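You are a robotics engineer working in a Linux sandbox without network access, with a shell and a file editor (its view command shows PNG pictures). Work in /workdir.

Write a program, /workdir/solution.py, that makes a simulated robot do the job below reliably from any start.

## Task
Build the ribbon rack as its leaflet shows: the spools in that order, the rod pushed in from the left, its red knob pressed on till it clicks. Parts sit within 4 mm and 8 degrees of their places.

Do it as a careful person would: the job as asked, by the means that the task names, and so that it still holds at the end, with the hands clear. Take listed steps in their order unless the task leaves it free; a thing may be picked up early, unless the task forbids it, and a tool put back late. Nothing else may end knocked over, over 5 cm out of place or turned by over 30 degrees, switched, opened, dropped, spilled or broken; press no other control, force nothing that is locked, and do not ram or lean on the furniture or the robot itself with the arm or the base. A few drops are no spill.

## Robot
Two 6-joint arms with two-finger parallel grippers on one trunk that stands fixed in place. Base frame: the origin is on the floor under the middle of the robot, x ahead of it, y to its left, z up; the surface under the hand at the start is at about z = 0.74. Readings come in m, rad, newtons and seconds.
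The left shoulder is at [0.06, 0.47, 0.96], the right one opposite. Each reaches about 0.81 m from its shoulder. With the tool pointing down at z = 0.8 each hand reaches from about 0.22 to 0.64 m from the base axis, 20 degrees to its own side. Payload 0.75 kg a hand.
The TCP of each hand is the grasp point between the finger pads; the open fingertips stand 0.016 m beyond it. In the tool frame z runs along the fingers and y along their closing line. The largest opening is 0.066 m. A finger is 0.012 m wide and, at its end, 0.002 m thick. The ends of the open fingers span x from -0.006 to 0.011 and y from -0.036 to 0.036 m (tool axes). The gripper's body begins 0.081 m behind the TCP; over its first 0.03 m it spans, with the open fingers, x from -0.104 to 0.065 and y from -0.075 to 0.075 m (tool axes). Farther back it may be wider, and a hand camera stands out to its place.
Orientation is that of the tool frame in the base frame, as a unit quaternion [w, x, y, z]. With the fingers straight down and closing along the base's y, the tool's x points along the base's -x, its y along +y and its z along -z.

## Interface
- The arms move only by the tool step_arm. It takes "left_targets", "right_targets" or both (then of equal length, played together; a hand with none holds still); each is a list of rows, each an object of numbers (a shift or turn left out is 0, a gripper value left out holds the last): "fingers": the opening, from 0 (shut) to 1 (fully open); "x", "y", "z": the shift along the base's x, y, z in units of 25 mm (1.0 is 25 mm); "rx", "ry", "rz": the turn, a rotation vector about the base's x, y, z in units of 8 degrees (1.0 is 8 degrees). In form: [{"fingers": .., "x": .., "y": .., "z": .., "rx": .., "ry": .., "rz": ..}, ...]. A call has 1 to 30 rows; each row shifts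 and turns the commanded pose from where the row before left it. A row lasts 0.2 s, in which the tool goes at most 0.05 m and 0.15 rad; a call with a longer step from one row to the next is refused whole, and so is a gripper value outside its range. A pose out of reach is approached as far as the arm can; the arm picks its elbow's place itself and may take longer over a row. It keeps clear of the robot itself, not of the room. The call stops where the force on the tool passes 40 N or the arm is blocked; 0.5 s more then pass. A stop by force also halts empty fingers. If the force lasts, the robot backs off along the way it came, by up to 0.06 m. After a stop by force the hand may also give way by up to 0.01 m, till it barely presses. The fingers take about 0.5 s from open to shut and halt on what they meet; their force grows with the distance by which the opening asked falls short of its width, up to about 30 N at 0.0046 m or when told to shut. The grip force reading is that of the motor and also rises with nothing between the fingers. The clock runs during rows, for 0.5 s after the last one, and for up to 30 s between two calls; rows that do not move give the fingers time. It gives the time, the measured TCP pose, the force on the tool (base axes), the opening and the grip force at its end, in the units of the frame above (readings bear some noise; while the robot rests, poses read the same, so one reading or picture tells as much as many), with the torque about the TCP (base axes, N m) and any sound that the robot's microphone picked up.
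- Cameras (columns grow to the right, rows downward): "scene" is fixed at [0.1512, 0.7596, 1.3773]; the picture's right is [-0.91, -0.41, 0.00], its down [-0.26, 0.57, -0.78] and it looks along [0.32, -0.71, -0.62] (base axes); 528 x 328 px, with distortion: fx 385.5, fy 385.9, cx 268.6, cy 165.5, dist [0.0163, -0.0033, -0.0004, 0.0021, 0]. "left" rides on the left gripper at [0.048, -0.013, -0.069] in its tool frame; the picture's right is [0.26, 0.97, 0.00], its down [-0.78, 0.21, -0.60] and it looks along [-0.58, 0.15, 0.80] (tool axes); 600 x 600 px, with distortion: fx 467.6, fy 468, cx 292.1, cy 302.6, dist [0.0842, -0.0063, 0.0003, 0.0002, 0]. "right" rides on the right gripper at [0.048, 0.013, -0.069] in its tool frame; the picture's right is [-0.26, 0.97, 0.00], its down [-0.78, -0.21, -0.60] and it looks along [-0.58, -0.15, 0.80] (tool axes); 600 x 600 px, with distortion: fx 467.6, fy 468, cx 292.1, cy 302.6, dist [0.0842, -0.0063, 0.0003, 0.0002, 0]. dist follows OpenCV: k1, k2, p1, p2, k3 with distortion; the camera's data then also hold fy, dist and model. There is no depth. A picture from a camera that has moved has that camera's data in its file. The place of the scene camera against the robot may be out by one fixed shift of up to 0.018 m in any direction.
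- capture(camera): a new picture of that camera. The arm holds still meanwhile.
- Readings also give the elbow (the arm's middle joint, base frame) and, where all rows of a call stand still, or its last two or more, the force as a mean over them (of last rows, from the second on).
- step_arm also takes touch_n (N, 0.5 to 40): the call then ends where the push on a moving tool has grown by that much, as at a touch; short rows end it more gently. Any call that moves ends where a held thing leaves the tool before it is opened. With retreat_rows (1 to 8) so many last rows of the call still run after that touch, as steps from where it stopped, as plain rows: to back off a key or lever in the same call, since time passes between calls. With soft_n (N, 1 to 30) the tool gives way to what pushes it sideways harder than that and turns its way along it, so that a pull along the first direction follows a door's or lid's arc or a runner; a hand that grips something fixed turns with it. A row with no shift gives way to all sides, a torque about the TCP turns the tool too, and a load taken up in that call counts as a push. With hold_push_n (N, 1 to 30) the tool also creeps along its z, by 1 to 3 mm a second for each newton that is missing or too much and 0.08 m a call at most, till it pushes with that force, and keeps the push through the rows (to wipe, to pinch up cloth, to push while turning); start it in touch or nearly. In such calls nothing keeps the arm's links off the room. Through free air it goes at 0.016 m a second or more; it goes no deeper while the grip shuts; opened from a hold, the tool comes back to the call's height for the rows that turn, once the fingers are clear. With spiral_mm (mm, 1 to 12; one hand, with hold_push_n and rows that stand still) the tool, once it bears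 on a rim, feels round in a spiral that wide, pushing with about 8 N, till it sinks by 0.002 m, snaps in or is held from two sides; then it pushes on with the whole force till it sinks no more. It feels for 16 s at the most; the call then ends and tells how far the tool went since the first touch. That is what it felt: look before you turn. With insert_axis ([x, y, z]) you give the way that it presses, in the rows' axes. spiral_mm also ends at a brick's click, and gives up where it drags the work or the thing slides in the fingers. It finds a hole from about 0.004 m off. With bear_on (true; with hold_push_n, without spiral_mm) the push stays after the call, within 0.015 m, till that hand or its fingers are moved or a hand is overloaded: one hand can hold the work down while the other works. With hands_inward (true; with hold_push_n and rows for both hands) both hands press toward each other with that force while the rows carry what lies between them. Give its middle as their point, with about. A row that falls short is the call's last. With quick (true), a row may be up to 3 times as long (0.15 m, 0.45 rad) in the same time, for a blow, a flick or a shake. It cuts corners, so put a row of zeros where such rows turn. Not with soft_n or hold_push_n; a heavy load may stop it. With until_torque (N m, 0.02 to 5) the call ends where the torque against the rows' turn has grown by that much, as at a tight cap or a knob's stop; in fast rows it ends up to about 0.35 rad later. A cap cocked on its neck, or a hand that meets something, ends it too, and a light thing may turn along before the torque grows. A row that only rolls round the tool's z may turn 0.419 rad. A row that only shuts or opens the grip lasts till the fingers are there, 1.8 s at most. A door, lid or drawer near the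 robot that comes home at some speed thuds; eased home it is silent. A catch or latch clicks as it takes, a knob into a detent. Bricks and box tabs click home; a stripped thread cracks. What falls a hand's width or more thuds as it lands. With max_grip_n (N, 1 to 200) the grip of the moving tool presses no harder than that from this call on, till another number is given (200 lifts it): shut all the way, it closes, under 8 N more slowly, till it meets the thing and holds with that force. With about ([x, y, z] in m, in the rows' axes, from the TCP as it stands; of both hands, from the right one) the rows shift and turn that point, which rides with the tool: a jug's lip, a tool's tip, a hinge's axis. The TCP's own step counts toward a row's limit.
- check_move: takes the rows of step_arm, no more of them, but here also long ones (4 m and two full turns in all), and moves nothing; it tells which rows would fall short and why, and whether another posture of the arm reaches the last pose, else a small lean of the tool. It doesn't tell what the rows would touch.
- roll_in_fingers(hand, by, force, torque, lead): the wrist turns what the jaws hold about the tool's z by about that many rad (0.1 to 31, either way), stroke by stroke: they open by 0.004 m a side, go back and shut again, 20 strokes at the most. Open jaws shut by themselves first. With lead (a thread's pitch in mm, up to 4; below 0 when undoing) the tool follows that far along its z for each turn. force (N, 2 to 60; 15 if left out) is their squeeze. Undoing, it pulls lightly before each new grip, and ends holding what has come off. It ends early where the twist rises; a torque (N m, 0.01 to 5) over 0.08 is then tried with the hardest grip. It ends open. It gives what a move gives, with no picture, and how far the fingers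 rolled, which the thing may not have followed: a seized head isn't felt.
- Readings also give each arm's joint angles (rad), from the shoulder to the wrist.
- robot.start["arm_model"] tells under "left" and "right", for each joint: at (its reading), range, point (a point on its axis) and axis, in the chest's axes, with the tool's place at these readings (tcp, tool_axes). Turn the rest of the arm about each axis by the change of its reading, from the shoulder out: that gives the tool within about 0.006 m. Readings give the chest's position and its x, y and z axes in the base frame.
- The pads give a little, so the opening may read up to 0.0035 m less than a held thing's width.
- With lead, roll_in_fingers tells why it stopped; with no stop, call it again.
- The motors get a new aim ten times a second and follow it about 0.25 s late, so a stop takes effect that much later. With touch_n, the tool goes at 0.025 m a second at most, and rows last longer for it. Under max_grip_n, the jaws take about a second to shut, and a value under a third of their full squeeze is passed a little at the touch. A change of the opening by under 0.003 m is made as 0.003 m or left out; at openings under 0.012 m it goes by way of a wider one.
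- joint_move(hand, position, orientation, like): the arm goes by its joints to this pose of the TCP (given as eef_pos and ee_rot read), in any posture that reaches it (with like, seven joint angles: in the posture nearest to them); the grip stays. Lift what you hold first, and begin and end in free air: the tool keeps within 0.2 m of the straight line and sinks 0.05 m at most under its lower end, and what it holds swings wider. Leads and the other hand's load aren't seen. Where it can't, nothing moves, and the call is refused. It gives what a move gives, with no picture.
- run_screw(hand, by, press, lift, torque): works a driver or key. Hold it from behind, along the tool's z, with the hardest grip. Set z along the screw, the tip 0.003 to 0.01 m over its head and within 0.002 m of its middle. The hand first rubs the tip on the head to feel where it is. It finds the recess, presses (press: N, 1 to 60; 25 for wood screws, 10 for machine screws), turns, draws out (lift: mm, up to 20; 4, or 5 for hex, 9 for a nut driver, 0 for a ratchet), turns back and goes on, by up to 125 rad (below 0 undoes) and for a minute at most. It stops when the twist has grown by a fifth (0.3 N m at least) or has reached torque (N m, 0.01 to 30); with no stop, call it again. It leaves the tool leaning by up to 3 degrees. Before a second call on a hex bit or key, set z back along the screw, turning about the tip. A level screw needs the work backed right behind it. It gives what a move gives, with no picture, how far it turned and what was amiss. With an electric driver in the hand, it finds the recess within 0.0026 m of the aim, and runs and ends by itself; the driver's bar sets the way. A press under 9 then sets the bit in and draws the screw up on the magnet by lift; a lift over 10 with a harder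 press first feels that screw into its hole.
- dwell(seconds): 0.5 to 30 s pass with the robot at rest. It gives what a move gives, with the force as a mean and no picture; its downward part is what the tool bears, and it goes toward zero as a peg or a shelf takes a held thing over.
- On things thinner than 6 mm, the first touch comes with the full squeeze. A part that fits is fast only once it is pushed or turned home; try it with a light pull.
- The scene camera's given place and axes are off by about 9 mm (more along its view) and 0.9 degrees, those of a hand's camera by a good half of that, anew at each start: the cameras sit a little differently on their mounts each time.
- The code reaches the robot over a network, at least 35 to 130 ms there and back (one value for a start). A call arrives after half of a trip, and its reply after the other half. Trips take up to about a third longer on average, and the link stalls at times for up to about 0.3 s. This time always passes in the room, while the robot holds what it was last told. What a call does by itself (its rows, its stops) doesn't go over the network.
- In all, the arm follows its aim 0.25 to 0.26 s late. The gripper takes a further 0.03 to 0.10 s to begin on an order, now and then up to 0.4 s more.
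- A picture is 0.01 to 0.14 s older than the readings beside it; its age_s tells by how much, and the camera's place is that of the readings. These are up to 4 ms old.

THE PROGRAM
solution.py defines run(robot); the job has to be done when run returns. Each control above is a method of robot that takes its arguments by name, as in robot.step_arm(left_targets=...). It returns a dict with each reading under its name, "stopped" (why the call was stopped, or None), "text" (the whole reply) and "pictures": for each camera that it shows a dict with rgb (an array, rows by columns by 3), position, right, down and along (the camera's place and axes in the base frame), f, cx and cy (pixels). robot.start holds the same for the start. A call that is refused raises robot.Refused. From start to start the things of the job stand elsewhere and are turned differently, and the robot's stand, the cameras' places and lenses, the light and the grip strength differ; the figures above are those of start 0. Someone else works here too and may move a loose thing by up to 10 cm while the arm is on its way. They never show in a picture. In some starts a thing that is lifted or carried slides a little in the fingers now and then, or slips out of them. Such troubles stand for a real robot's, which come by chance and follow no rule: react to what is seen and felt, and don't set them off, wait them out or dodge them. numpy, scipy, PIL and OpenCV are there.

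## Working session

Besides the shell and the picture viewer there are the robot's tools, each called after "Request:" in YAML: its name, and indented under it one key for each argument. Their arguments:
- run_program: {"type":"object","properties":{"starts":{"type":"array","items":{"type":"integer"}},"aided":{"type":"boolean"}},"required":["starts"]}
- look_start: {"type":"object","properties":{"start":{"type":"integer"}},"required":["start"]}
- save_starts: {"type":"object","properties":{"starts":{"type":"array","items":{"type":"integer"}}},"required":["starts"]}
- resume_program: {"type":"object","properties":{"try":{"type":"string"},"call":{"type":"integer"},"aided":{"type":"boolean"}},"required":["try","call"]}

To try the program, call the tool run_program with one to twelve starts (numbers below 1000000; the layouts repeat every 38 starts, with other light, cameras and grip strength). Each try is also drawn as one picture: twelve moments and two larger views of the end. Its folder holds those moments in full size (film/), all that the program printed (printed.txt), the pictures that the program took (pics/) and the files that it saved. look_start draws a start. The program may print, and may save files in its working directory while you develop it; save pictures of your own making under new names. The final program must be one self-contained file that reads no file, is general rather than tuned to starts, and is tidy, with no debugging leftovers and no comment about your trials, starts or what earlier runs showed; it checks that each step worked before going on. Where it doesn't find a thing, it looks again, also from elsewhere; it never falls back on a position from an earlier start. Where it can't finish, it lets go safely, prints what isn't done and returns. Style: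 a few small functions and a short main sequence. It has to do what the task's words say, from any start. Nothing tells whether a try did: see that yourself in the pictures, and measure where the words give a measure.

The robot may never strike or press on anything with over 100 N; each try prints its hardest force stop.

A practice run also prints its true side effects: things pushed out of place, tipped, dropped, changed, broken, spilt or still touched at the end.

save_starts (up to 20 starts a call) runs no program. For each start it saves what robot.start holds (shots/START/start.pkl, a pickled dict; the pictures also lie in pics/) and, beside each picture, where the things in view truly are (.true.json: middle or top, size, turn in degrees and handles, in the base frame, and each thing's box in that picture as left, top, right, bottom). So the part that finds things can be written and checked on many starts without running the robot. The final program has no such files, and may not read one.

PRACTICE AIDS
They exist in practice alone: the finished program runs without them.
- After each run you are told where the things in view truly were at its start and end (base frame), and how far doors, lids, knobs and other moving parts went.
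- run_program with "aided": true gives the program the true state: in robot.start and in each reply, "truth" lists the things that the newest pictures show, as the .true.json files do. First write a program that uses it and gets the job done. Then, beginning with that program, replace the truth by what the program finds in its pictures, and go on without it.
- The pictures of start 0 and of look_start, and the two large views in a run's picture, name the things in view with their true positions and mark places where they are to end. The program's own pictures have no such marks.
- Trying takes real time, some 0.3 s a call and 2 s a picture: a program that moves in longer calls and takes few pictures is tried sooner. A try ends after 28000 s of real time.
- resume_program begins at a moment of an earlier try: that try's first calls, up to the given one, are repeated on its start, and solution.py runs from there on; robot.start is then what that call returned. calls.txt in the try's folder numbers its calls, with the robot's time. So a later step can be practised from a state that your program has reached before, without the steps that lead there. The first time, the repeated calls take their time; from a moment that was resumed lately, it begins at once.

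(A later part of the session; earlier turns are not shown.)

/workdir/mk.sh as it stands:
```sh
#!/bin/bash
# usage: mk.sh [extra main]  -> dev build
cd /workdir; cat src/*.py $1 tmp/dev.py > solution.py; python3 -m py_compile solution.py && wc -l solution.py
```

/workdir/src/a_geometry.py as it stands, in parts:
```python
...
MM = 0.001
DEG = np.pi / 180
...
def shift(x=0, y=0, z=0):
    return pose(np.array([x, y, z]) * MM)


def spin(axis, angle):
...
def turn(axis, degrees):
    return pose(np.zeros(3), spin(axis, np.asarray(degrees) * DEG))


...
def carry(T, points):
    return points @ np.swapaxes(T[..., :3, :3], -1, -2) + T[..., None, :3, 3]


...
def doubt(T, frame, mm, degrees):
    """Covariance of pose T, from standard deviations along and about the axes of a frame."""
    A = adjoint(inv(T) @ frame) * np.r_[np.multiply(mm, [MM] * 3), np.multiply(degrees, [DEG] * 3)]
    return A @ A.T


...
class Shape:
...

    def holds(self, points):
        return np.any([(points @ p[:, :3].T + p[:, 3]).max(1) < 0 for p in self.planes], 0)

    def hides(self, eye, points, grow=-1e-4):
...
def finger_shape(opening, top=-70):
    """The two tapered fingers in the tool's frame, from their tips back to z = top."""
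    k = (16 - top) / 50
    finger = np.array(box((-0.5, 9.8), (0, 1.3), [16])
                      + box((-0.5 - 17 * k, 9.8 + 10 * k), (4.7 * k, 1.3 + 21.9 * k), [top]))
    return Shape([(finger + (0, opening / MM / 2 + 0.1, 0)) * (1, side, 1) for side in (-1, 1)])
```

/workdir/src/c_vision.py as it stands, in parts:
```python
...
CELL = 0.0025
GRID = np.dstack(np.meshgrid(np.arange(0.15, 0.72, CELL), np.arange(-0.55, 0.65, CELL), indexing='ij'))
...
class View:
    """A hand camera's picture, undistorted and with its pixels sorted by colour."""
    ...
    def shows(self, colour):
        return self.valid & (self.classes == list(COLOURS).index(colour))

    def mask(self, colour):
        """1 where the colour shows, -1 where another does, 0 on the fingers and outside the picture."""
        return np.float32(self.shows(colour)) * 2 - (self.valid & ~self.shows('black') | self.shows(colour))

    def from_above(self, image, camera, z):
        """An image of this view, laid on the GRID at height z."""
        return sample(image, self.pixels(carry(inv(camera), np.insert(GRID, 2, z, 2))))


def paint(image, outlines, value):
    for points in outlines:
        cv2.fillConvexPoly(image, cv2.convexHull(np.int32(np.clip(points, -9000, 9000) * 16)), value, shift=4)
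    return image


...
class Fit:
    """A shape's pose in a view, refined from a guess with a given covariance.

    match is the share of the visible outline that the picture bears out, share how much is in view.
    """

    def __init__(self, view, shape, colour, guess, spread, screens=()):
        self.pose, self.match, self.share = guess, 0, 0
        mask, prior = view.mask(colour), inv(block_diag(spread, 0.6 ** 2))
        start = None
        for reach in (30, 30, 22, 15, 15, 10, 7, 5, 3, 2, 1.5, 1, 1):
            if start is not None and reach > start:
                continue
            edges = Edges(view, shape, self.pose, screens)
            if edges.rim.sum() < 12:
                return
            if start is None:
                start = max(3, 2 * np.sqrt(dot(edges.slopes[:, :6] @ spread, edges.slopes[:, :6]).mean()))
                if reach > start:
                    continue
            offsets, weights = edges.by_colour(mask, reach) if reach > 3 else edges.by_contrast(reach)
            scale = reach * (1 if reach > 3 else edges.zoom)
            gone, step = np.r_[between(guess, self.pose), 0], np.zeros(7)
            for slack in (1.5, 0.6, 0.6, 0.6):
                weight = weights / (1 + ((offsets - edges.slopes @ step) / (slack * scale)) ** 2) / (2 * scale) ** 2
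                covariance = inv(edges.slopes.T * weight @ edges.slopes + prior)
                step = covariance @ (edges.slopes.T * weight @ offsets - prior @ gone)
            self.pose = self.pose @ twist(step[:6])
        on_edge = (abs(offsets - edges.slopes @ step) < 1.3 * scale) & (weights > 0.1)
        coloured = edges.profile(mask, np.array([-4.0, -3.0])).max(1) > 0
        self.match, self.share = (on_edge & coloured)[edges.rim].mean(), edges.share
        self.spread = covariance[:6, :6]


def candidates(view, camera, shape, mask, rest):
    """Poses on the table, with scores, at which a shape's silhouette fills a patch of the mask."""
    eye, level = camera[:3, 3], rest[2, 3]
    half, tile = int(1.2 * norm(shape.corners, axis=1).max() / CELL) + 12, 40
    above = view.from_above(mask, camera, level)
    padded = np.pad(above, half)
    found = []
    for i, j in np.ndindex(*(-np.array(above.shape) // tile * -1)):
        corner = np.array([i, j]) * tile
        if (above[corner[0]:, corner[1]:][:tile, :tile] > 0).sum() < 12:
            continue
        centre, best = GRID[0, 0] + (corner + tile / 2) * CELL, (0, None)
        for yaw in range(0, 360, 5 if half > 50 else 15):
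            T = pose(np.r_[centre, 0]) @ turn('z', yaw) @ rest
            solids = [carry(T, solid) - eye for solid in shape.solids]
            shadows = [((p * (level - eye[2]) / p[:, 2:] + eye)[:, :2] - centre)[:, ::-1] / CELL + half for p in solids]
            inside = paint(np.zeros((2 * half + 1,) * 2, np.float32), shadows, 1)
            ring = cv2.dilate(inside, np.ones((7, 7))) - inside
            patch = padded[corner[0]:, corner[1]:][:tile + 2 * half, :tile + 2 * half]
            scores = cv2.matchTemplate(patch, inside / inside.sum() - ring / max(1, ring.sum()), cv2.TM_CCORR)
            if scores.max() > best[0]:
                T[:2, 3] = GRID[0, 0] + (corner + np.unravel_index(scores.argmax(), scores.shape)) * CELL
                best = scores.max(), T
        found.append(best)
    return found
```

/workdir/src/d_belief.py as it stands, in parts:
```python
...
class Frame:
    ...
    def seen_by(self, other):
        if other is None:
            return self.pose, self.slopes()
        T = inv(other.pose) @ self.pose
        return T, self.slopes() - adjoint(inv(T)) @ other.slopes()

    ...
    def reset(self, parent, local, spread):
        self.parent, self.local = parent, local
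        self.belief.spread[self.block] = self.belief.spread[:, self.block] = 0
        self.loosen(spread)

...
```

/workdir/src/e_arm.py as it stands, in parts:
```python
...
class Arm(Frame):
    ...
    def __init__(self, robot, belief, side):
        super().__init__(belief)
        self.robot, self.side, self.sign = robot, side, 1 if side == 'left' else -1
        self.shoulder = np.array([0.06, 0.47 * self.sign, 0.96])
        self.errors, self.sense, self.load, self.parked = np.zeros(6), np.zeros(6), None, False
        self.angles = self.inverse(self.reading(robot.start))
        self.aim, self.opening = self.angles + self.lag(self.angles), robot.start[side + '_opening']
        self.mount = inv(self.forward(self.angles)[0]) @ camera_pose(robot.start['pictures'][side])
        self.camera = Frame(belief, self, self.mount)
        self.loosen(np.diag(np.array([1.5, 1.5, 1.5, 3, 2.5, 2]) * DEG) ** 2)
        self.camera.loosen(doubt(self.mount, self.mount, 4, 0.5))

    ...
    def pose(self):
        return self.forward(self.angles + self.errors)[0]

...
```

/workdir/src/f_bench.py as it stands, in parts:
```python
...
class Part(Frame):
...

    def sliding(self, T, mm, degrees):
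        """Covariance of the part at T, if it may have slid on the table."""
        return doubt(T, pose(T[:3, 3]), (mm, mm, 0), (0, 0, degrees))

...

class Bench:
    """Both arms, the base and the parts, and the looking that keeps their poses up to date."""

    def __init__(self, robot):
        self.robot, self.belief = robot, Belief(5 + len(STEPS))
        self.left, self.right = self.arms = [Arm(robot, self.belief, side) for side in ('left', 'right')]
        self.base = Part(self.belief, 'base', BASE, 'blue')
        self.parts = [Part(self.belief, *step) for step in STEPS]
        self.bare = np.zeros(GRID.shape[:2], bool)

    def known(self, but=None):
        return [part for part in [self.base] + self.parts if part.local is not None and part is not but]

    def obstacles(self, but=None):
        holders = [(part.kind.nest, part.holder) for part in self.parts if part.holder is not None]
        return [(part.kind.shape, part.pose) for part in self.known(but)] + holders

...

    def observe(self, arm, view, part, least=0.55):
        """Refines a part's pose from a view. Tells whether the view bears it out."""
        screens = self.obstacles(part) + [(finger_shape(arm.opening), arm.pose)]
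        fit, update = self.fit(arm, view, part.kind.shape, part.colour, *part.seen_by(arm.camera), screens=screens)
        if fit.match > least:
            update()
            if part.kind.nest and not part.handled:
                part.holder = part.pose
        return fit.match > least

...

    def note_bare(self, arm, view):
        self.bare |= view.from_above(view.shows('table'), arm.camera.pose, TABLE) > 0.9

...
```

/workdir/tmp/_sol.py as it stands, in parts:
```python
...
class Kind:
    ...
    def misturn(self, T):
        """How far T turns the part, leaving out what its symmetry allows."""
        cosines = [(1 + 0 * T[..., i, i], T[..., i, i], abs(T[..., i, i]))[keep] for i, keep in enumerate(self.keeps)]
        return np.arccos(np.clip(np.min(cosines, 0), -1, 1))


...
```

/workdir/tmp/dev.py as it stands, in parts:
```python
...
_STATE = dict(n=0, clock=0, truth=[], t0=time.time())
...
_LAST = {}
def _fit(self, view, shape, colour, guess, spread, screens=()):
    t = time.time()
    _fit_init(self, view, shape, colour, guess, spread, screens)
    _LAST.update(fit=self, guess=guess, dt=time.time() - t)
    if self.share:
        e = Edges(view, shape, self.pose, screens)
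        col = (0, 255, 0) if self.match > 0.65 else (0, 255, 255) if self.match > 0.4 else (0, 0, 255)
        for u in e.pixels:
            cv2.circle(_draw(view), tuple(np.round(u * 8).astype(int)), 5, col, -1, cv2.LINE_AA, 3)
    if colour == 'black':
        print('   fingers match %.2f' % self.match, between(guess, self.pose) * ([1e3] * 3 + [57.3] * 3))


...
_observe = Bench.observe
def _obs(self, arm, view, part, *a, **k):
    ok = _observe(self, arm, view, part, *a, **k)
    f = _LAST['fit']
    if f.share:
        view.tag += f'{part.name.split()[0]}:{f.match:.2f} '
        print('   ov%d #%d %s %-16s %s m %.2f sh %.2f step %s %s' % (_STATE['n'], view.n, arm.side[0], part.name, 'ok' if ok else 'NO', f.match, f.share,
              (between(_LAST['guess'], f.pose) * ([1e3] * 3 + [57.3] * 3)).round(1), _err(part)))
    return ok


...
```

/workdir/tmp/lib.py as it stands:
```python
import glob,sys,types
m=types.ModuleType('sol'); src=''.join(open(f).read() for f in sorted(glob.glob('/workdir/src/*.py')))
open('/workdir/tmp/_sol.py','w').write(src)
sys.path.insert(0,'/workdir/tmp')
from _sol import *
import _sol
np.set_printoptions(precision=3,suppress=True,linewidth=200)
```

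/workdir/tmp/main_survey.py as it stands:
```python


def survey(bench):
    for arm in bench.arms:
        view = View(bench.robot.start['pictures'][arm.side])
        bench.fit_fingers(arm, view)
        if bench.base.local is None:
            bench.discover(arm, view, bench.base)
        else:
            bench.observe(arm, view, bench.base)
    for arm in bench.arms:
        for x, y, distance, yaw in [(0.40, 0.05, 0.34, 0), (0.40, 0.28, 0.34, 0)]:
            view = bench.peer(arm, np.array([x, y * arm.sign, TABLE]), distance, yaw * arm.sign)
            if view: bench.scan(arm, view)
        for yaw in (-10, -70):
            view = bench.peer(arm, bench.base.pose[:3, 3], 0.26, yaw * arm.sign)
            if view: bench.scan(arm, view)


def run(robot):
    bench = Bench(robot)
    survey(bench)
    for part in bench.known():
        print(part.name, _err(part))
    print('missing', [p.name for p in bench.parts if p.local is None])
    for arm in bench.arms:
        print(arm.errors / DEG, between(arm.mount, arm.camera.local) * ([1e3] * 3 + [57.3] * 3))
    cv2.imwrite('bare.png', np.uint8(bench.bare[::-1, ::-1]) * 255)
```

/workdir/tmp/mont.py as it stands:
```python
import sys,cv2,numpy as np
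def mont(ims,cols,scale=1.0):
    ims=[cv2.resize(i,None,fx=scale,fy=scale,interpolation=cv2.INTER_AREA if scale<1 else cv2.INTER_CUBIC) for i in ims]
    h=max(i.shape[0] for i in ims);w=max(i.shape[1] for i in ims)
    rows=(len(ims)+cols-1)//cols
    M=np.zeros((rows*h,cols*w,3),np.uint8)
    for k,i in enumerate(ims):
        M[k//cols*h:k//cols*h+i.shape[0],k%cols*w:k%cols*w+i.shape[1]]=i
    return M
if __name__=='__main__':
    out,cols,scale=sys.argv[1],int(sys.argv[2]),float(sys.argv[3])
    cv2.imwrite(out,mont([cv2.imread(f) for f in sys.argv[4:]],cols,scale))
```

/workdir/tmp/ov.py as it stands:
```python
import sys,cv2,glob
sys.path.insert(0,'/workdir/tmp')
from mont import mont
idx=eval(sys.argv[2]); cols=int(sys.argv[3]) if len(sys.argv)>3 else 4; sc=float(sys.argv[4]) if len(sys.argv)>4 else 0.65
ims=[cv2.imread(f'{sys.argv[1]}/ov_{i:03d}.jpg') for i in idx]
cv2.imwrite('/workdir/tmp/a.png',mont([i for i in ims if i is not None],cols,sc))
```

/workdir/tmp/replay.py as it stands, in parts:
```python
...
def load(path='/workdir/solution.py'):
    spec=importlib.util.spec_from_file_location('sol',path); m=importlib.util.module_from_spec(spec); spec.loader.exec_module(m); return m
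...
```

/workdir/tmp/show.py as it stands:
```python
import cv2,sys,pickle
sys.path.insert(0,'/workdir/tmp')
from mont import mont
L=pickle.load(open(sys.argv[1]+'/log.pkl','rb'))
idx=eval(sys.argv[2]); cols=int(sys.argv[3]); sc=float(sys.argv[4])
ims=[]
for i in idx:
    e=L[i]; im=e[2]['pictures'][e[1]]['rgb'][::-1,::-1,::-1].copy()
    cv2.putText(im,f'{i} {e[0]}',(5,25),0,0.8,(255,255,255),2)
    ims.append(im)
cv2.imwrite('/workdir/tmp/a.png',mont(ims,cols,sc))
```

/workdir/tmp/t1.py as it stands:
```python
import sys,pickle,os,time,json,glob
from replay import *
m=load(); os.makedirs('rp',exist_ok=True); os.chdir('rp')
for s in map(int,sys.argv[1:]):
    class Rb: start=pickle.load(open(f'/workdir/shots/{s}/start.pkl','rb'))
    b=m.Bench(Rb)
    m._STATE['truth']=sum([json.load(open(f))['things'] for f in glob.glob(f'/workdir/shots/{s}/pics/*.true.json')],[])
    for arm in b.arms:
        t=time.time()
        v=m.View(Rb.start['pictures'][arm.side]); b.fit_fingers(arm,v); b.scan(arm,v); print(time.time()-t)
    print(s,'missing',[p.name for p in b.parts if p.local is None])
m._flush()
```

View /workdir/tmp/a.png

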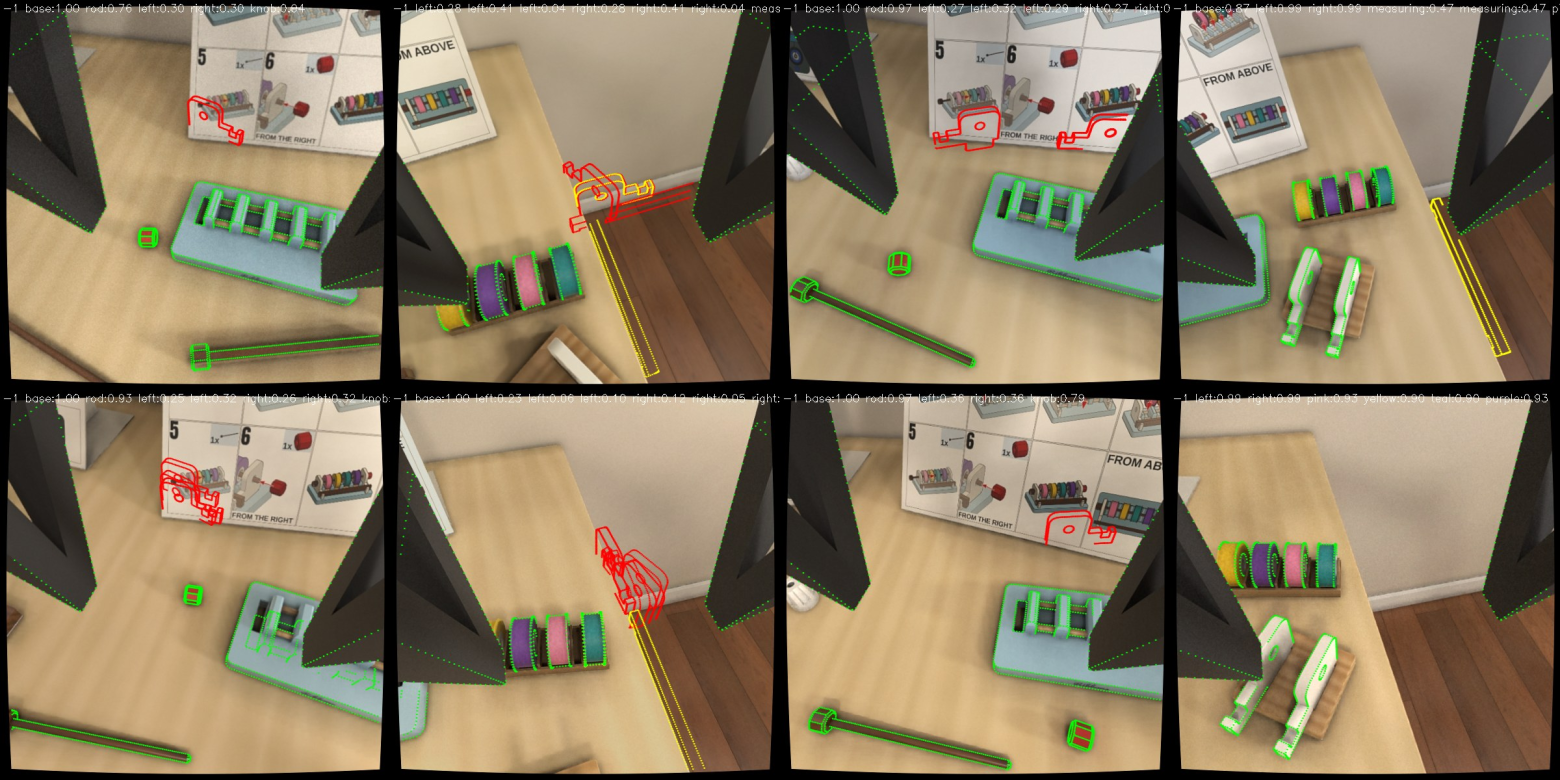

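```bash
cd /workdir; python3 tmp/show.py runs/005_start1 "[9,10,11,19,20,21,22,23,24,25]" 4 0.65
```

```text
(no output)
```

View /workdir/tmp/a.png

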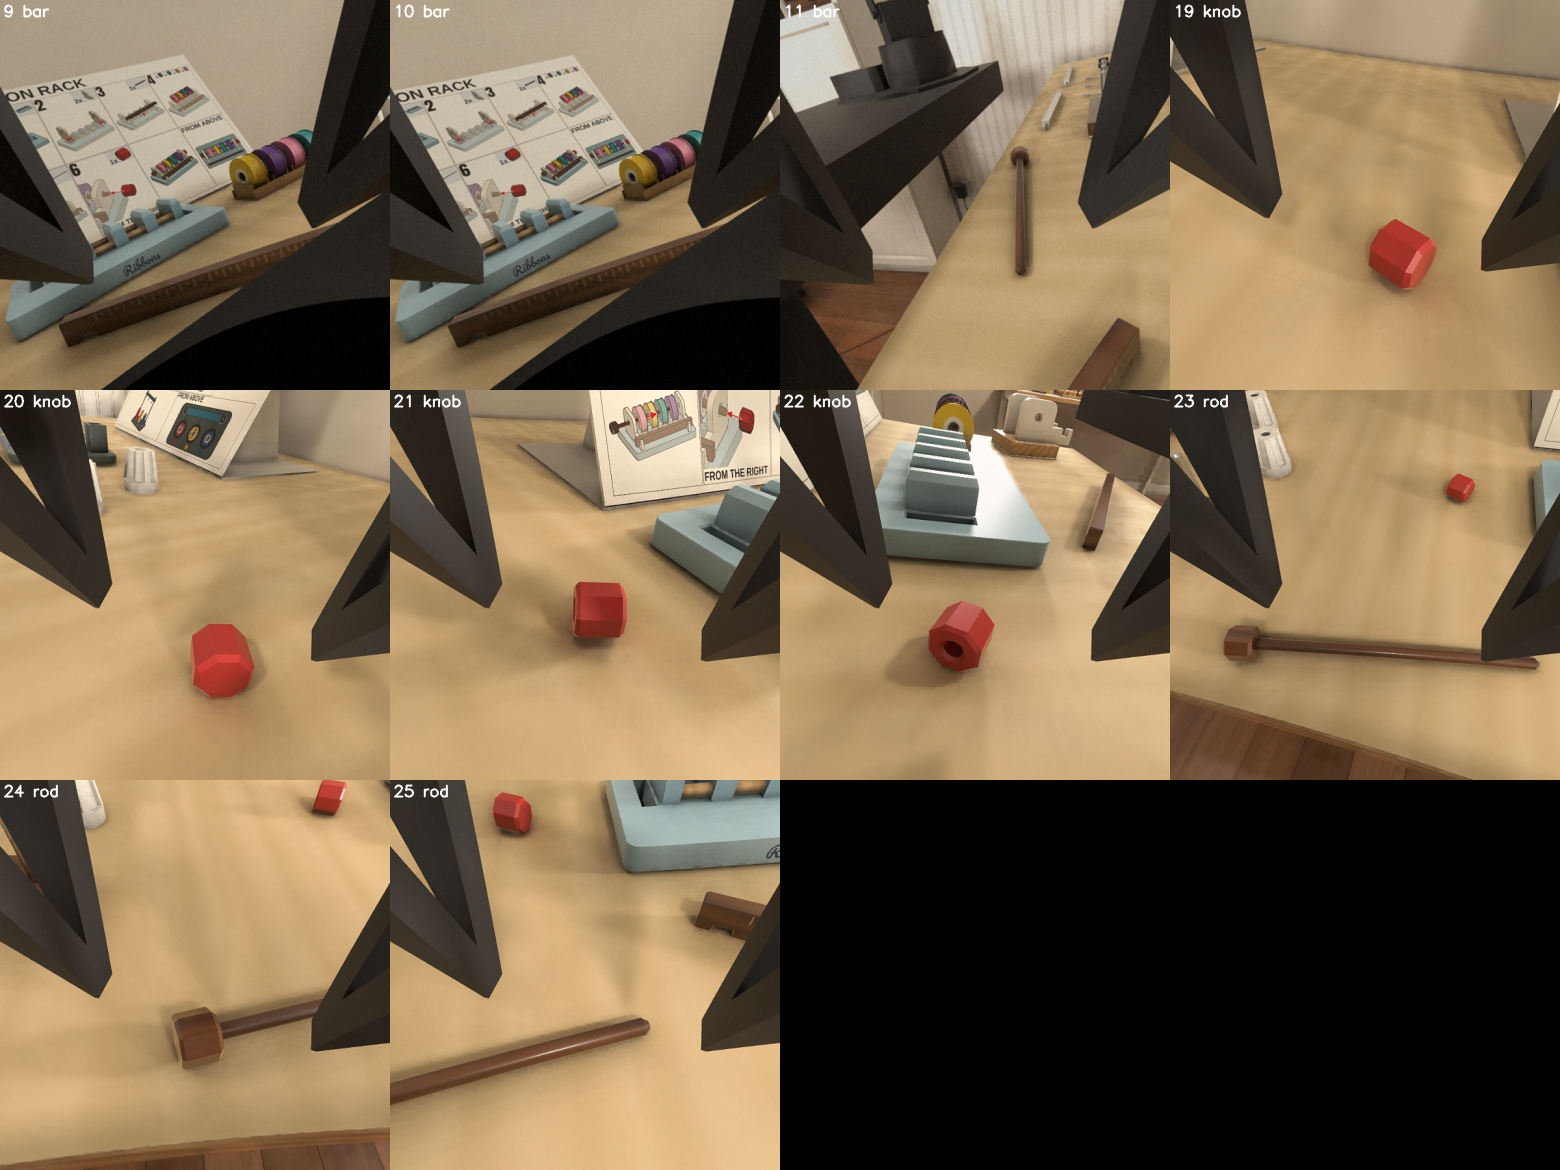

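View /workdir/tmp/knob.png

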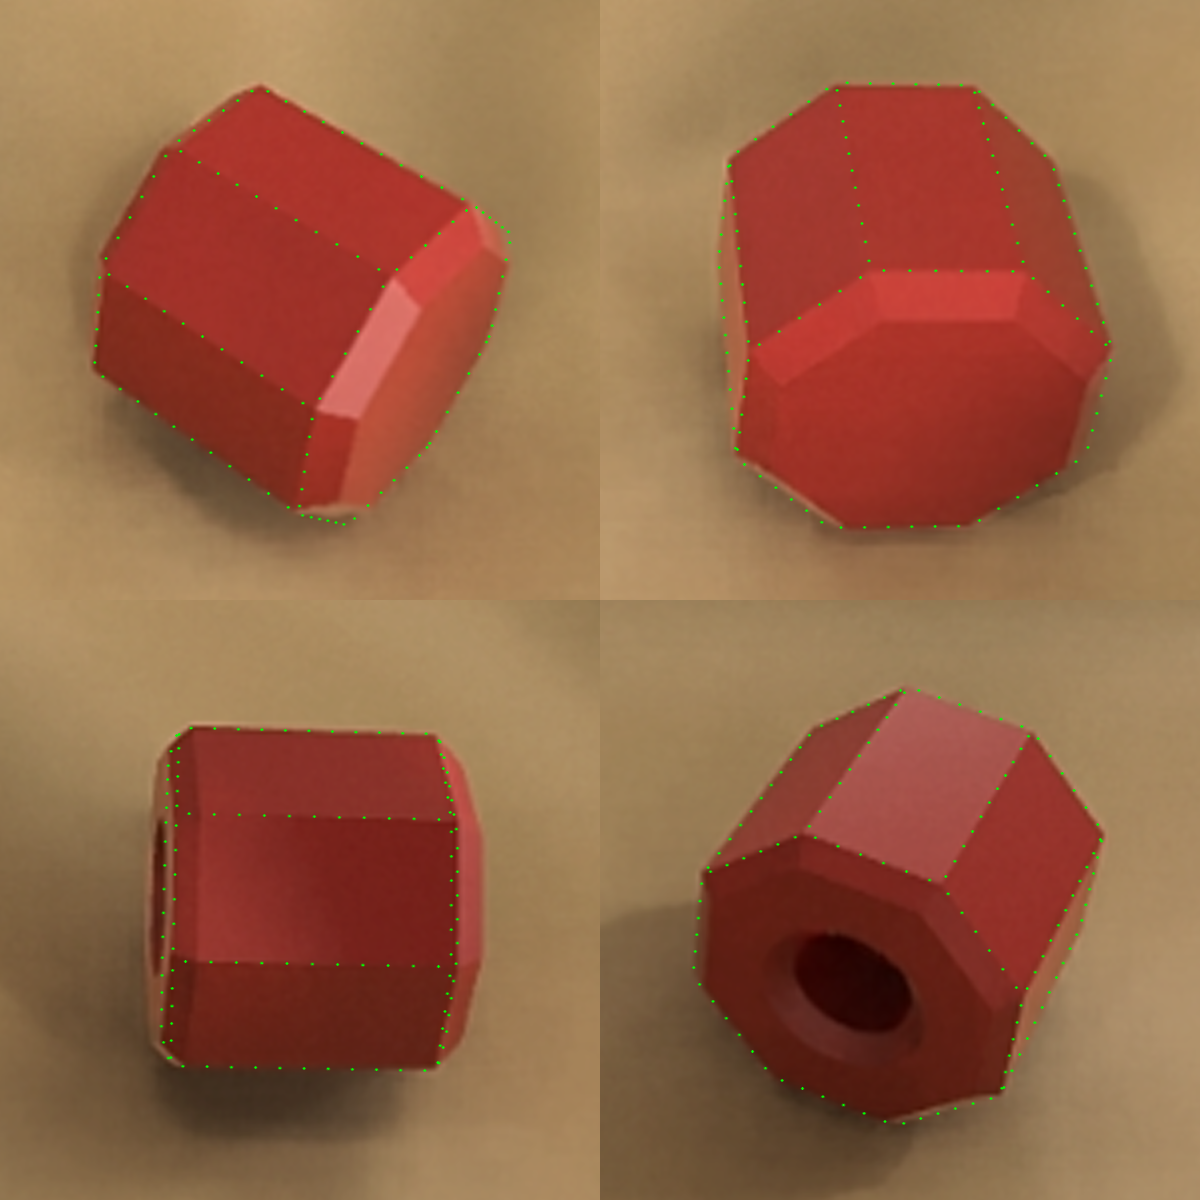

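```bash
cd /workdir; python3 - <<'E'
import re
def sub(f,a,b):
    s=open(f).read(); assert s.count(a)==1,(f,a,s.count(a)); open(f,'w').write(s.replace(a,b))
sub('src/a_geometry.py',"""    def holds(self, points):
        return np.any([(points @ p[:, :3].T + p[:, 3]).max(1) < 0 for p in self.planes], 0)
""","""    def holds(self, points, grow=0):
        return np.any([(points @ p[:, :3].T + p[:, 3]).max(1) < grow for p in self.planes], 0)
""")
sub('src/c_vision.py',"""    match is the share of the visible outline that the picture bears out, share how much is in view.
""","""    match tells how much of the visible outline the picture bears out, detail how much of all visible edges,
    and share how much of the shape is in view.
""")
sub('src/c_vision.py',"self.pose, self.match, self.share = guess, 0, 0","self.pose, self.match, self.detail, self.share = guess, 0, 0, 0")
sub('src/c_vision.py',"""        self.match, self.share = (on_edge & coloured)[edges.rim].mean(), edges.share
""","""        self.match, self.detail, self.share = (on_edge & coloured)[edges.rim].mean(), on_edge.mean(), edges.share
""")
s=open('src/c_vision.py').read()
s=s[:s.index('def candidates')]+'''def candidates(view, camera, kind, colour, rest):
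    """Poses on the table at which a part's silhouette fills a patch of its colour, the best first."""
    eye, level = camera[:3, 3], rest[2, 3]
    half, tile = int(1.2 * norm(kind.shape.corners, axis=1).max() / CELL) + 12, 40
    above = view.from_above(view.mask(colour), camera, level)
    padded, found = np.pad(above, half), []
    for corner in np.mgrid[:above.shape[0]:tile, :above.shape[1]:tile].reshape(2, -1).T:
        if (above[corner[0]:, corner[1]:][:tile, :tile] > 0).sum() < 12:
            continue
        centre = GRID[0, 0] + (corner + tile / 2) * CELL
        for yaw in range(0, 360, 4 if half > 55 else 15):
            T = pose(np.r_[centre, 0]) @ turn('z', yaw) @ rest
            rays = [carry(T, solid) - eye for solid in kind.shape.solids]
            shadows = [((p * (level - eye[2]) / p[:, 2:] + eye)[:, :2] - centre)[:, ::-1] / CELL + half for p in rays]
            inside = paint(np.zeros((2 * half + 1,) * 2, np.float32), shadows)
            ring = cv2.dilate(inside, np.ones((7, 7))) - inside
            patch = padded[corner[0]:, corner[1]:][:tile + 2 * half, :tile + 2 * half]
            scores = cv2.matchTemplate(patch, inside / inside.sum() - ring / max(1, ring.sum()), cv2.TM_CCORR)
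            T[:2, 3] = GRID[0, 0] + (corner + np.unravel_index(scores.argmax(), scores.shape)) * CELL
            if scores.max() > 0.8 and T[0, 3] < 0.65:
                found.append((scores.max(), T))
    distinct = []
    for _, T in sorted(found, key=lambda item: -item[0]):
        if all(norm((T - other)[:3, 3]) > 0.03 or kind.misturn(inv(T) @ other) > 40 * DEG for other in distinct):
            distinct.append(T)
    return distinct[:8]
'''
s=s.replace("def paint(image, outlines, value):","def paint(image, outlines, value=1):")
open('src/c_vision.py','w').write(s)
s=open('src/f_bench.py').read()
a=s.index('    def observe(');b=s.index('    def note_bare')
s=s[:a]+'''    def fit_part(self, arm, view, part):
        screens = self.obstacles(part) + [(finger_shape(arm.opening), arm.pose)]
        return self.fit(arm, view, part.kind.shape, part.colour, *part.seen_by(arm.camera), screens=screens)

    def observe(self, arm, view, part, least=0.55):
        """Refines a part's pose from a view. Gives the fit, with a match of 0 if the view doesn't bear it out."""
        fit, update = self.fit_part(arm, view, part)
        if fit.match < least or fit.share < 0.12:
            fit.match = 0
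            return fit
        update()
        if part.nested():
            part.holder = part.pose
        return fit

    def discover(self, arm, view, parts):
        """Looks for parts anywhere in a view. Where two sorts fit one patch, the better fit has it."""
        guesses = []
        for part in parts:
            for rest in part.rests():
                for T in candidates(view, arm.camera.pose, part.kind, part.colour, rest):
                    part.suppose(T, 60, 30)
                    fit = self.fit_part(arm, view, part)[0]
                    if fit.match > 0.6 and fit.share > 0.5:
                        guesses.append((fit.match + fit.detail, part, T))
            part.forget()
        for _, part, T in sorted(guesses, key=lambda guess: -guess[0]):
            taken = any(other.kind.shape.holds(carry(inv(other.pose) @ T, part.kind.shape.points), 8 * MM).mean() > 0.3
                        for other in self.known() if other.colour == part.colour)
            if part.local is None and not taken:
                part.suppose(T, 60, 30)
                if not self.observe(arm, view, part, 0.6).match:
                    part.forget()

    def scan(self, arm, view):
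        """Refines what is known, looks for what is not, and notes where the table is bare."""
        for part in self.known():
            fit = self.observe(arm, view, part)
            if not fit.match and fit.share > 0.6 and part.parent is None and part is not self.base:
                part.forget()
        self.discover(arm, view, [part for part in [self.base] + self.parts if part.local is None])
        self.note_bare(arm, view)

'''+s[b:]
a=s.index('    def sliding(');b=s.index('class Bench')
s=s[:a]+'''    def nested(self):
        return self.kind.nest is not None and not self.handled

    def rests(self):
        return [shift(z=4) @ self.kind.rests[0]] if self.nested() else self.kind.rests[:None if self.handled else 1]

    def suppose(self, T, mm, degrees):
        """Takes it that the part rests at T, give or take a slide and a turn."""
        height, tilt = (1.5, 2.5) if self.nested() else (0.4, 0.3)
        self.reset(None, T, doubt(T, pose(T[:3, 3]), (mm, mm, height), (tilt, tilt, degrees)))
        if self.nested():
            self.holder = T

    def forget(self):
        self.parent = self.local = None
        if self.nested():
            self.holder = None


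'''+s[b:]
open('src/f_bench.py','w').write(s)
sub('src/e_arm.py',"self.mount, self.mount, 4, 0.5","self.mount, self.mount, 5, 0.5")
s=open('tmp/dev.py').read()
s=s.replace("""    if self.share:
        e = Edges""","""    if self.share and (_STATE.get('draw') or colour == 'black'):
        e = Edges""").replace("""    ok = _observe(self, arm, view, part, *a, **k)
""","""    _STATE['draw'] = 1
    ok = _observe(self, arm, view, part, *a, **k)
    _STATE['draw'] = 0
""").replace("_LAST.update(fit=self, guess=guess,","_LAST.update(fit=self, match=self.match, guess=guess,").replace("{f.match:.2f}","{_LAST[\"match\"]:.2f}").replace("m %.2f sh %.2f","m %.2f d %.2f sh %.2f").replace("'ok' if ok else 'NO', f.match, f.share","'ok' if ok.match else 'NO', _LAST['match'], f.detail, f.share")
open('tmp/dev.py','w').write(s)
s=open('tmp/main_survey.py').read()
s=s.replace("bench.discover(arm, view, bench.base)","bench.discover(arm, view, [bench.base])")
open('tmp/main_survey.py','w').write(s)
E
./mk.sh tmp/main_survey.py; cd tmp;  python3 t1.py 0 3 12 9 | cut -c1-200
```

```text
994 solution.py
   fingers match 1.00 [ 3.42 -2.23 -5.54  0.14  0.3  -0.16]
   ov0 #-1 l measuring bar    ok m 0.99 d 0.99 sh 0.95 step [ 0.1 -3.3 -4.2  0.4 -4.6 -0.7] at [332.1  25.3 749. ] yaw 109.4 ERR [-37.9 -24.7  -0. ] (yaw 111.0 tilt 0)
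   ov0 #-1 l base             ok m 1.00 d 0.85 sh 0.85 step [-35.6  15.7  -3.   -3.3   3.4  -2.2] at [481.2  88.4 762. ] yaw 87.7 ERR [-11.8  -6.6   0. ] (yaw -90.0 tilt 0)
   ov0 #-1 l knob             ok m 0.95 d 0.75 sh 1.00 step [-3.6 11.1  0.2  0.1  0.  -2.8] at [446.4 234.2 751. ] yaw 102.2 ERR [-5.6 -5.8  0. ] (yaw 175.0 tilt 90)
5.243731260299683
   fingers match 1.00 [ 7.54  2.61 -8.63 -0.14 -0.01 -0.02]
   ov1 #-1 r purple spool     ok m 0.96 d 0.93 sh 0.88 step [-1.7  0.2  3.9 -2.2 -0.8  0.3] at [ 440.9 -120.2  770.6] yaw 90.2 ERR [-9.1 11.8 -0.4] (yaw 177.0 tilt 90)
   ov1 #-1 r pink spool       ok m 0.91 d 0.71 sh 0.85 step [-5.6  4.1 -0.5 -0.2  0.   0.7] at [ 442.3 -156.1  770.4] yaw 90.7 ERR [-5.7 11.9 -0.6] (yaw 177.0 tilt 90)
   ov1 #-1 r teal spool       ok m 0.69 d 0.82 sh 0.90 step [10.9 -0.6 -0.5 -2.   0.1 46.6] at [ 439.3 -196.   770.4] yaw -88.8 ERR [-6.7  8.  -0.6] (yaw 177.0 tilt 90)
3.583470344543457
0 missing ['left end plate', 'right end plate', 'yellow spool', 'rod']
   fingers match 0.89 [-9.84  2.19  6.16  0.13  0.12  0.09]
   ov2 #-1 l rod              ok m 0.97 d 0.96 sh 0.98 step [ 4.7 31.9  2.8  1.3 -0.9 -2. ] at [329.  168.3 747.6] yaw 83.9 ERR [-4.  -3.7 -0.4] (yaw 86.0 tilt 92)
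   ov2 #-1 l base             ok m 1.00 d 0.85 sh 0.62 step [-9.  -8.9 -1.5  0.   0.4 -0.8] at [489.7 -11.1 762. ] yaw 89.4 ERR [-3.3 -6.1 -0. ] (yaw -90.0 tilt 0)
   ov2 #-1 l knob             ok m 1.00 d 0.71 sh 1.00 step [-9.2 -9.2  0.  -0.1  0.   4.1] at [396.4 174.2 751. ] yaw 109.1 ERR [-0.6 -4.8  0. ] (yaw -178.0 tilt 90)
   ov2 #-1 l left end plate   ok m 0.87 d 0.77 sh 0.75 step [ 4.3 -4.7  0.3  4.7 -0.1  4.5] at [634.9 215.8 779. ] yaw 109.5 ERR [213.9 372.8  -0. ] (yaw -118.0 tilt 0)
4.9097020626068115
   fingers match 0.88 [-1.97  4.23  3.3   0.16  0.37 -0.11]
   ov3 #-1 r base             ok m 0.87 d 0.98 sh 0.19 step [11.2 -0.5  1.7 -0.7 -1.7  0.9] at [491.2  -9.5 762. ] yaw 89.7 ERR [-1.8 -4.5 -0. ] (yaw -90.0 tilt 0)
   ov3 #-1 r right end plate  ok m 0.99 d 0.84 sh 0.82 step [ 2.2  0.5 -0.8 -1.1 -0.8  1.4] at [ 395.1 -202.4  778.7] yaw 61.3 ERR [-2.9 -2.4 -0.3] (yaw -118.0 tilt 0)
   ov3 #-1 r purple spool     ok m 0.91 d 0.93 sh 0.78 step [-0.5 -1.5  0.3 -0.2 -0.  -2.4] at [ 544.6 -216.3  770.6] yaw 87.6 ERR [-4.4 -4.3 -0.4] (yaw 178.0 tilt 90)
   ov3 #-1 r yellow spool     ok m 0.93 d 0.86 sh 0.76 step [-0.8 -2.5 -0.1 -0.1  0.  -4.3] at [ 546.8 -179.9  770.5] yaw 85.7 ERR [-3.2 -3.9 -0.5] (yaw 178.0 tilt 90)
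   ov3 #-1 r teal spool       ok m 0.86 d 0.85 sh 0.77 step [ 1.5 -1.7  1.1  0.7  0.1 11.2] at [ 541.7 -287.5  770.7] yaw -93.9 ERR [-4.3 -3.5 -0.3] (yaw 178.0 tilt 90)
   ov3 #-1 r pink spool       ok m 0.90 d 0.69 sh 0.78 step [  0.2   3.2   0.6  -0.8  -0.1 -31.6] at [ 542.9 -252.5  770.7] yaw 88.4 ERR [-4.1 -4.5 -0.3] (yaw 178.0 tilt 90)
3.1703383922576904
3 missing ['measuring bar']
   fingers match 0.98 [-0.02  1.13 -5.42 -0.17  0.03  0.23]
   ov4 #-1 l rod              ok m 0.93 d 0.94 sh 0.72 step [-2.7 12.6  2.7  0.4 -0.4  0.9] at [337.4 314.6 747.7] yaw 94.9 ERR [25.4  4.6 -0.3] (yaw 102.0 tilt 92)
   ov4 #-1 l knob             ok m 1.00 d 0.74 sh 1.00 step [-9.5 -7.9  7.4 -0.5 -1.6  5. ] at [515.5 261.3 751. ] yaw 94.9 ERR [ 6.5 -9.7  0. ] (yaw 171.0 tilt 90)
   ov4 #-1 l measuring bar    NO m 0.58 d 0.91 sh 0.38 step [-16.5   1.7   0.1  -0.1  -0.1   0.5] at [340. 350. 749.] yaw 94.0 ERR [ 41. 278.   0.] (yaw -86.0 tilt 0)
   ov4 #-1 l measuring bar    NO m 0.57 d 0.86 sh 0.42 step [-16.5  16.5  -0.    0.    0.    0.6] at [342.5 317.5 749. ] yaw 94.0 ERR [ 43.5 245.5   0. ] (yaw -86.0 tilt 0)
   ov4 #-1 l base             ok m 1.00 d 0.56 sh 0.50 step [17.   4.3 -3.7 -1.5  1.   2.2] at [473.6  80.2 762. ] yaw -95.6 ERR [-19.4 -14.8   0. ] (yaw -90.0 tilt 0)
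3.9657416343688965
   fingers match 0.96 [ 5.54 -5.17 -1.16 -0.07  0.13  0.14]
   ov5 #-1 r base             NO m 1.00 d 0.68 sh 0.05 step [-14.1  -0.1  -1.4   1.    1.8   2.7] at [473.6  80.2 762. ] yaw -95.6 ERR [-19.4 -14.8   0. ] (yaw -90.0 tilt 0)
   ov5 #-1 r pink spool       ok m 0.91 d 0.90 sh 0.78 step [0.7 0.3 0.4 2.  0.3 4.1] at [ 476.7 -162.8  770.5] yaw -101.0 ERR [-10.3  -2.8  -0.5] (yaw 170.0 tilt 90)
   ov5 #-1 r purple spool     ok m 1.00 d 0.80 sh 0.79 step [  0.    7.1   0.2  -1.2  -0.1 -10.4] at [ 481.8 -125.5  770.6] yaw 79.6 ERR [-11.2  -1.5  -0.4] (yaw 170.0 tilt 90)
   ov5 #-1 r teal spool       ok m 0.74 d 0.89 sh 0.87 step [10.6 -5.4 -0.3 -0.8 -0.1 50.6] at [ 468.5 -198.5  770.5] yaw -99.8 ERR [-11.5  -3.5  -0.5] (yaw 170.0 tilt 90)
2.097975015640259
12 missing ['left end plate', 'right end plate', 'measuring bar', 'yellow spool']
   fingers match 1.00 [ 3.38  0.17 -9.89 -0.17  0.24  0.26]
   ov6 #-1 l rod              ok m 0.96 d 0.95 sh 1.00 step [ 1.5  6.1 -8.5 -1.   0.3 -0.8] at [336.6 313.1 747.6] yaw 93.1 ERR [-11.4 -12.9  -0.4] (yaw 90.0 tilt 92)
   ov6 #-1 l base             ok m 1.00 d 0.88 sh 0.55 step [-0.9  8.4  8.7 -2.  -0.2  0. ] at [491.3 157.3 762. ] yaw 93.8 ERR [-1.7 12.3  0. ] (yaw -90.0 tilt 0)
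   ov6 #-1 l knob             ok m 0.78 d 0.76 sh 1.00 step [-1.  23.5 -0.2  0.1 -0.  -6. ] at [380.9 160.2 751. ] yaw 84.0 ERR [-2.1  4.2  0. ] (yaw 152.0 tilt 90)
4.026940107345581
   fingers match 1.00 [  5.98  -0.61 -10.07  -0.09   0.    -0.07]
   ov7 #-1 r left end plate   ok m 0.99 d 0.89 sh 0.85 step [-1.1  2.7 -0.   0.6  3.9  9.5] at [ 377.2 -110.6  779.5] yaw 54.8 ERR [-4.8  2.4  0.5] (yaw -126.0 tilt 0)
   ov7 #-1 r yellow spool     ok m 0.89 d 0.93 sh 0.63 step [-13.4   1.5   1.4  -0.8   0.2  31.8] at [548.3 -46.8 770.5] yaw -103.3 ERR [-9.7  4.2 -0.5] (yaw 167.0 tilt 90)
   ov7 #-1 r right end plate  ok m 0.99 d 0.89 sh 0.65 step [  8.7 -10.2   1.    0.9   1.6  -5. ] at [403.3 -75.4 779.6] yaw 55.2 ERR [-7.7 -1.4  0.6] (yaw -126.0 tilt 0)
   ov7 #-1 r purple spool     ok m 0.80 d 0.80 sh 0.92 step [-12.2  14.5   1.   -0.3   0.3   2.8] at [538.1 -83.8 770.7] yaw -102.1 ERR [-11.9   3.2  -0.3] (yaw 167.0 tilt 90)
   ov7 #-1 r pink spool       NO m 0.39 d 0.52 sh 0.65 step [  0.1 -10.8  -0.7   1.8  -0.1 -28.2] at [ 525.  -102.5  770.5] yaw 135.0 ERR [-17.   19.5  -0.5] (yaw 167.0 tilt 90)
   ov7 #-1 r pink spool       ok m 0.88 d 0.78 sh 0.86 step [-15.6   7.7   0.4  -0.    0.2  33. ] at [ 529.9 -118.5  770.6] yaw -102.1 ERR [-12.1   3.5  -0.4] (yaw 167.0 tilt 90)
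3.5115137100219727
9 missing ['measuring bar', 'teal spool']
```

```bash
cd /workdir; cat > tmp/ed.py <<'E'
def sub(f,a,b):
    f='/workdir/'+f if not f.startswith('/') else f
    s=open(f).read(); assert s.count(a)==1,(f,a,s.count(a)); open(f,'w').write(s.replace(a,b))
def cut(f,a,b,new):
    f='/workdir/'+f
    s=open(f).read(); i=s.index(a); j=s.index(b,i+1) if b else len(s); open(f,'w').write(s[:i]+new+s[j:])
E
cd tmp; python3 - <<'E'
from ed import *
cut('src/f_bench.py','    def discover(','    def scan','''    def discover(self, arm, view, parts):
        """Looks for parts anywhere in a view. Where several guesses fit one patch, the best has it."""
        guesses, claimed = [], [(part, part.pose) for part in self.known() if part not in parts]
        for part in parts:
            for rest in part.rests():
                for T in candidates(view, arm.camera.pose, part.kind, part.colour, rest):
                    part.suppose(T, 40, 30)
                    fit = self.fit_part(arm, view, part)[0]
                    if fit.match > 0.6 and fit.share > 0.3:
                        guesses.append((fit, part, levelled(arm.camera.pose @ fit.pose, rest)))
            part.forget()
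        for fit, part, T in sorted(guesses, key=lambda guess: -guess[0].match - guess[0].detail):
            if part.local is None and not any(other.colour == part.colour and overlap(part, T, other, U)
                                              for other, U in claimed):
                claimed.append((part, T))
                part.suppose(T, 40, 10)
                if fit.share < 0.5 or not self.observe(arm, view, part, 0.6).match:
                    part.forget()

''')
sub('src/f_bench.py','''class Bench:
''','''def levelled(T, rest):
    """The pose nearest to T that rests on the table in a given way."""
    R = T[:3, :3] @ rest[:3, :3].T
    return pose(T[:3, 3] * (1, 1, 0), spin('z', np.arctan2(R[1, 0] - R[0, 1], R[0, 0] + R[1, 1]))) @ rest


def overlap(part, T, other, U):
    return other.kind.shape.holds(carry(inv(U) @ T, part.kind.shape.points), 8 * MM).mean() > 0.3


class Bench:
''')
sub('src/c_vision.py',"""    padded, found = np.pad(above, half), []
""","""    on_table = cv2.blur(view.from_above(view.shows('table'), camera, level), (40, 40)) > 0.1
    on_table[GRID[..., 0] > 0.635] = False
    padded, found = np.pad(above, half), []
""")
sub('src/c_vision.py',"""        if (above[corner[0]:, corner[1]:][:tile, :tile] > 0).sum() < 12:
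            continue
""","""        cells = np.s_[corner[0]:corner[0] + tile, corner[1]:corner[1] + tile]
        if (on_table[cells] & (above[cells] > 0)).sum() < 12:
            continue
""")
sub('src/c_vision.py',"""            T[:2, 3] = GRID[0, 0] + (corner + np.unravel_index(scores.argmax(), scores.shape)) * CELL
            if scores.max() > 0.8 and T[0, 3] < 0.65:
""","""            scores *= on_table[cells]
            T[:2, 3] = GRID[cells].reshape(-1, 2)[scores.argmax()]
            if scores.max() > 0.8:
""")
sub('src/c_vision.py',"[:tile + 2 * half, :tile + 2 * half]","[:tile + 2 * half, :tile + 2 * half]")
sub('src/f_bench.py',"""        self.discover(arm, view, [part for part in [self.base] + self.parts if part.local is None])
""","""        for group in ([self.base], self.parts):
            self.discover(arm, view, [part for part in group if part.local is None])
""")
E
cd ..; ./mk.sh tmp/main_survey.py; cd tmp;  python3 t1.py 3 12  | cut -c1-200
```

```text
1009 solution.py
   fingers match 0.89 [-9.84  2.19  6.16  0.13  0.12  0.09]
   ov0 #-1 l base             ok m 1.00 d 0.84 sh 0.62 step [-0.   0.  -0.4  1.1 -0.6  0. ] at [490.   -8.1 762. ] yaw 89.3 ERR [-3.  -3.1  0. ] (yaw -90.0 tilt 0)
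   ov0 #-1 l rod              ok m 0.97 d 0.97 sh 0.98 step [0.  0.  0.9 0.2 0.1 0. ] at [332.8 169.8 747.7] yaw 84.1 ERR [-0.2 -2.2 -0.3] (yaw 86.0 tilt 92)
   ov0 #-1 l knob             ok m 1.00 d 0.71 sh 1.00 step [-0.1 -1.4  0.  -0.   0.   0.1] at [396.7 175.8 751. ] yaw 109.3 ERR [-0.3 -3.2  0. ] (yaw -178.0 tilt 90)
   ov0 #-1 l left end plate   ok m 0.88 d 0.78 sh 0.76 step [ 0.1 -0.2  0.2  4.8 -0.1  0.7] at [635.6 217.7 779. ] yaw 109.5 ERR [214.6 374.7   0. ] (yaw -118.0 tilt 0)
4.250622034072876
   fingers match 0.88 [-1.97  4.23  3.3   0.16  0.37 -0.11]
   ov1 #-1 r base             ok m 0.87 d 0.98 sh 0.19 step [10.7 -2.1  1.5 -0.8 -1.7  0.9] at [491.3  -8.5 762. ] yaw 89.6 ERR [-1.7 -3.5 -0. ] (yaw -90.0 tilt 0)
   ov1 #-1 r purple spool     ok m 0.91 d 0.93 sh 0.78 step [-0.   0.   0.6 -0.2  0.  -0. ] at [ 545.1 -214.7  770.6] yaw 87.7 ERR [-3.9 -2.7 -0.4] (yaw 178.0 tilt 90)
   ov1 #-1 r right end plate  ok m 0.99 d 0.84 sh 0.82 step [ 0.2  0.5 -1.1 -1.  -0.8  0. ] at [ 395.  -201.2  778.7] yaw 61.3 ERR [-3.  -1.2 -0.3] (yaw -118.0 tilt 0)
   ov1 #-1 r yellow spool     ok m 0.95 d 0.86 sh 0.74 step [-0.5 -0.3 -0.2 -0.1  0.  -0.1] at [ 546.7 -179.1  770.4] yaw 85.7 ERR [-3.3 -3.1 -0.6] (yaw 178.0 tilt 90)
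   ov1 #-1 r teal spool       ok m 0.88 d 0.87 sh 0.76 step [ 0.2  0.5  1.1  0.7  0.1 -0. ] at [ 541.3 -286.6  770.8] yaw -93.9 ERR [-4.7 -2.6 -0.2] (yaw 178.0 tilt 90)
   ov1 #-1 r pink spool       ok m 0.93 d 0.74 sh 0.76 step [1.1 0.1 0.9 1.3 0.1 0.2] at [ 542.9 -250.9  770.7] yaw -92.1 ERR [-4.1 -2.9 -0.3] (yaw 178.0 tilt 90)
2.9036736488342285
3 missing ['measuring bar']
   fingers match 0.98 [-0.02  1.13 -5.42 -0.17  0.03  0.23]
   ov2 #-1 l rod              ok m 0.92 d 0.93 sh 0.72 step [-0.   0.1  3.2  0.3 -0.4 -0. ] at [337.3 316.1 747.7] yaw 94.9 ERR [25.3  6.1 -0.3] (yaw 102.0 tilt 92)
   ov2 #-1 l knob             ok m 1.00 d 0.74 sh 1.00 step [ 0.2  2.2  6.9  0.7  1.4 -0.3] at [517.  262.7 751. ] yaw -85.0 ERR [ 8.  -8.3  0. ] (yaw 171.0 tilt 90)
3.4175658226013184
   fingers match 0.96 [ 5.54 -5.17 -1.16 -0.07  0.13  0.14]
   ov3 #-1 r purple spool     ok m 0.93 d 0.82 sh 0.85 step [-0.   0.   1.7 -1.9 -0.5 -0. ] at [ 479.5 -129.3  770.6] yaw 80.0 ERR [-13.5  -5.3  -0.4] (yaw 170.0 tilt 90)
   ov3 #-1 r pink spool       ok m 0.88 d 0.85 sh 0.85 step [ 4.1 -5.5 -0.8  1.1 -0.1 -0.3] at [ 476.1 -163.2  770.4] yaw -100.9 ERR [-10.9  -3.2  -0.6] (yaw 170.0 tilt 90)
   ov3 #-1 r teal spool       ok m 0.78 d 0.87 sh 0.83 step [ 2.5 -6.8 -0.3  0.5 -0.1 -0.2] at [ 470.6 -199.   770.4] yaw -99.4 ERR [-9.4 -4.  -0.6] (yaw 170.0 tilt 90)
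1.8196802139282227
12 missing ['left end plate', 'right end plate', 'measuring bar', 'yellow spool']
```

```bash
cd /workdir/tmp; cat > cl.py <<'E'
from lib import *
import pickle
from mont import mont
PAL=np.array([(150,200,220),(40,130,230),(20,50,110),(255,255,255),(0,0,0),(230,180,120),(130,130,0),(160,40,110),(200,150,255),(0,220,255),(0,0,220)],np.uint8)
def pair(p):
    v=View(p); return [v.rgb[::-1,::-1,::-1],PAL[v.classes][::-1,::-1]]
if __name__=='__main__':
    import sys
    from replay import dec
    ims=[]
    if sys.argv[1]=='shots':
        for s,h in eval(sys.argv[2]): ims+=pair(pickle.load(open(f'/workdir/shots/{s}/start.pkl','rb'))['pictures'][h])
    else:
        L=pickle.load(open(sys.argv[1]+'/log.pkl','rb'))
        for i in eval(sys.argv[2]): ims+=pair(list(dec(L[i][2])['pictures'].values())[0])
    cv2.imwrite('/workdir/tmp/b.png',mont(ims,4,float(sys.argv[3]) if len(sys.argv)>3 else 0.65))
E
python3 cl.py shots "[(3,'left'),(12,'left')]"; python3 ov.py rp "[0,2]" 2 1
```

```text
(no output)
```

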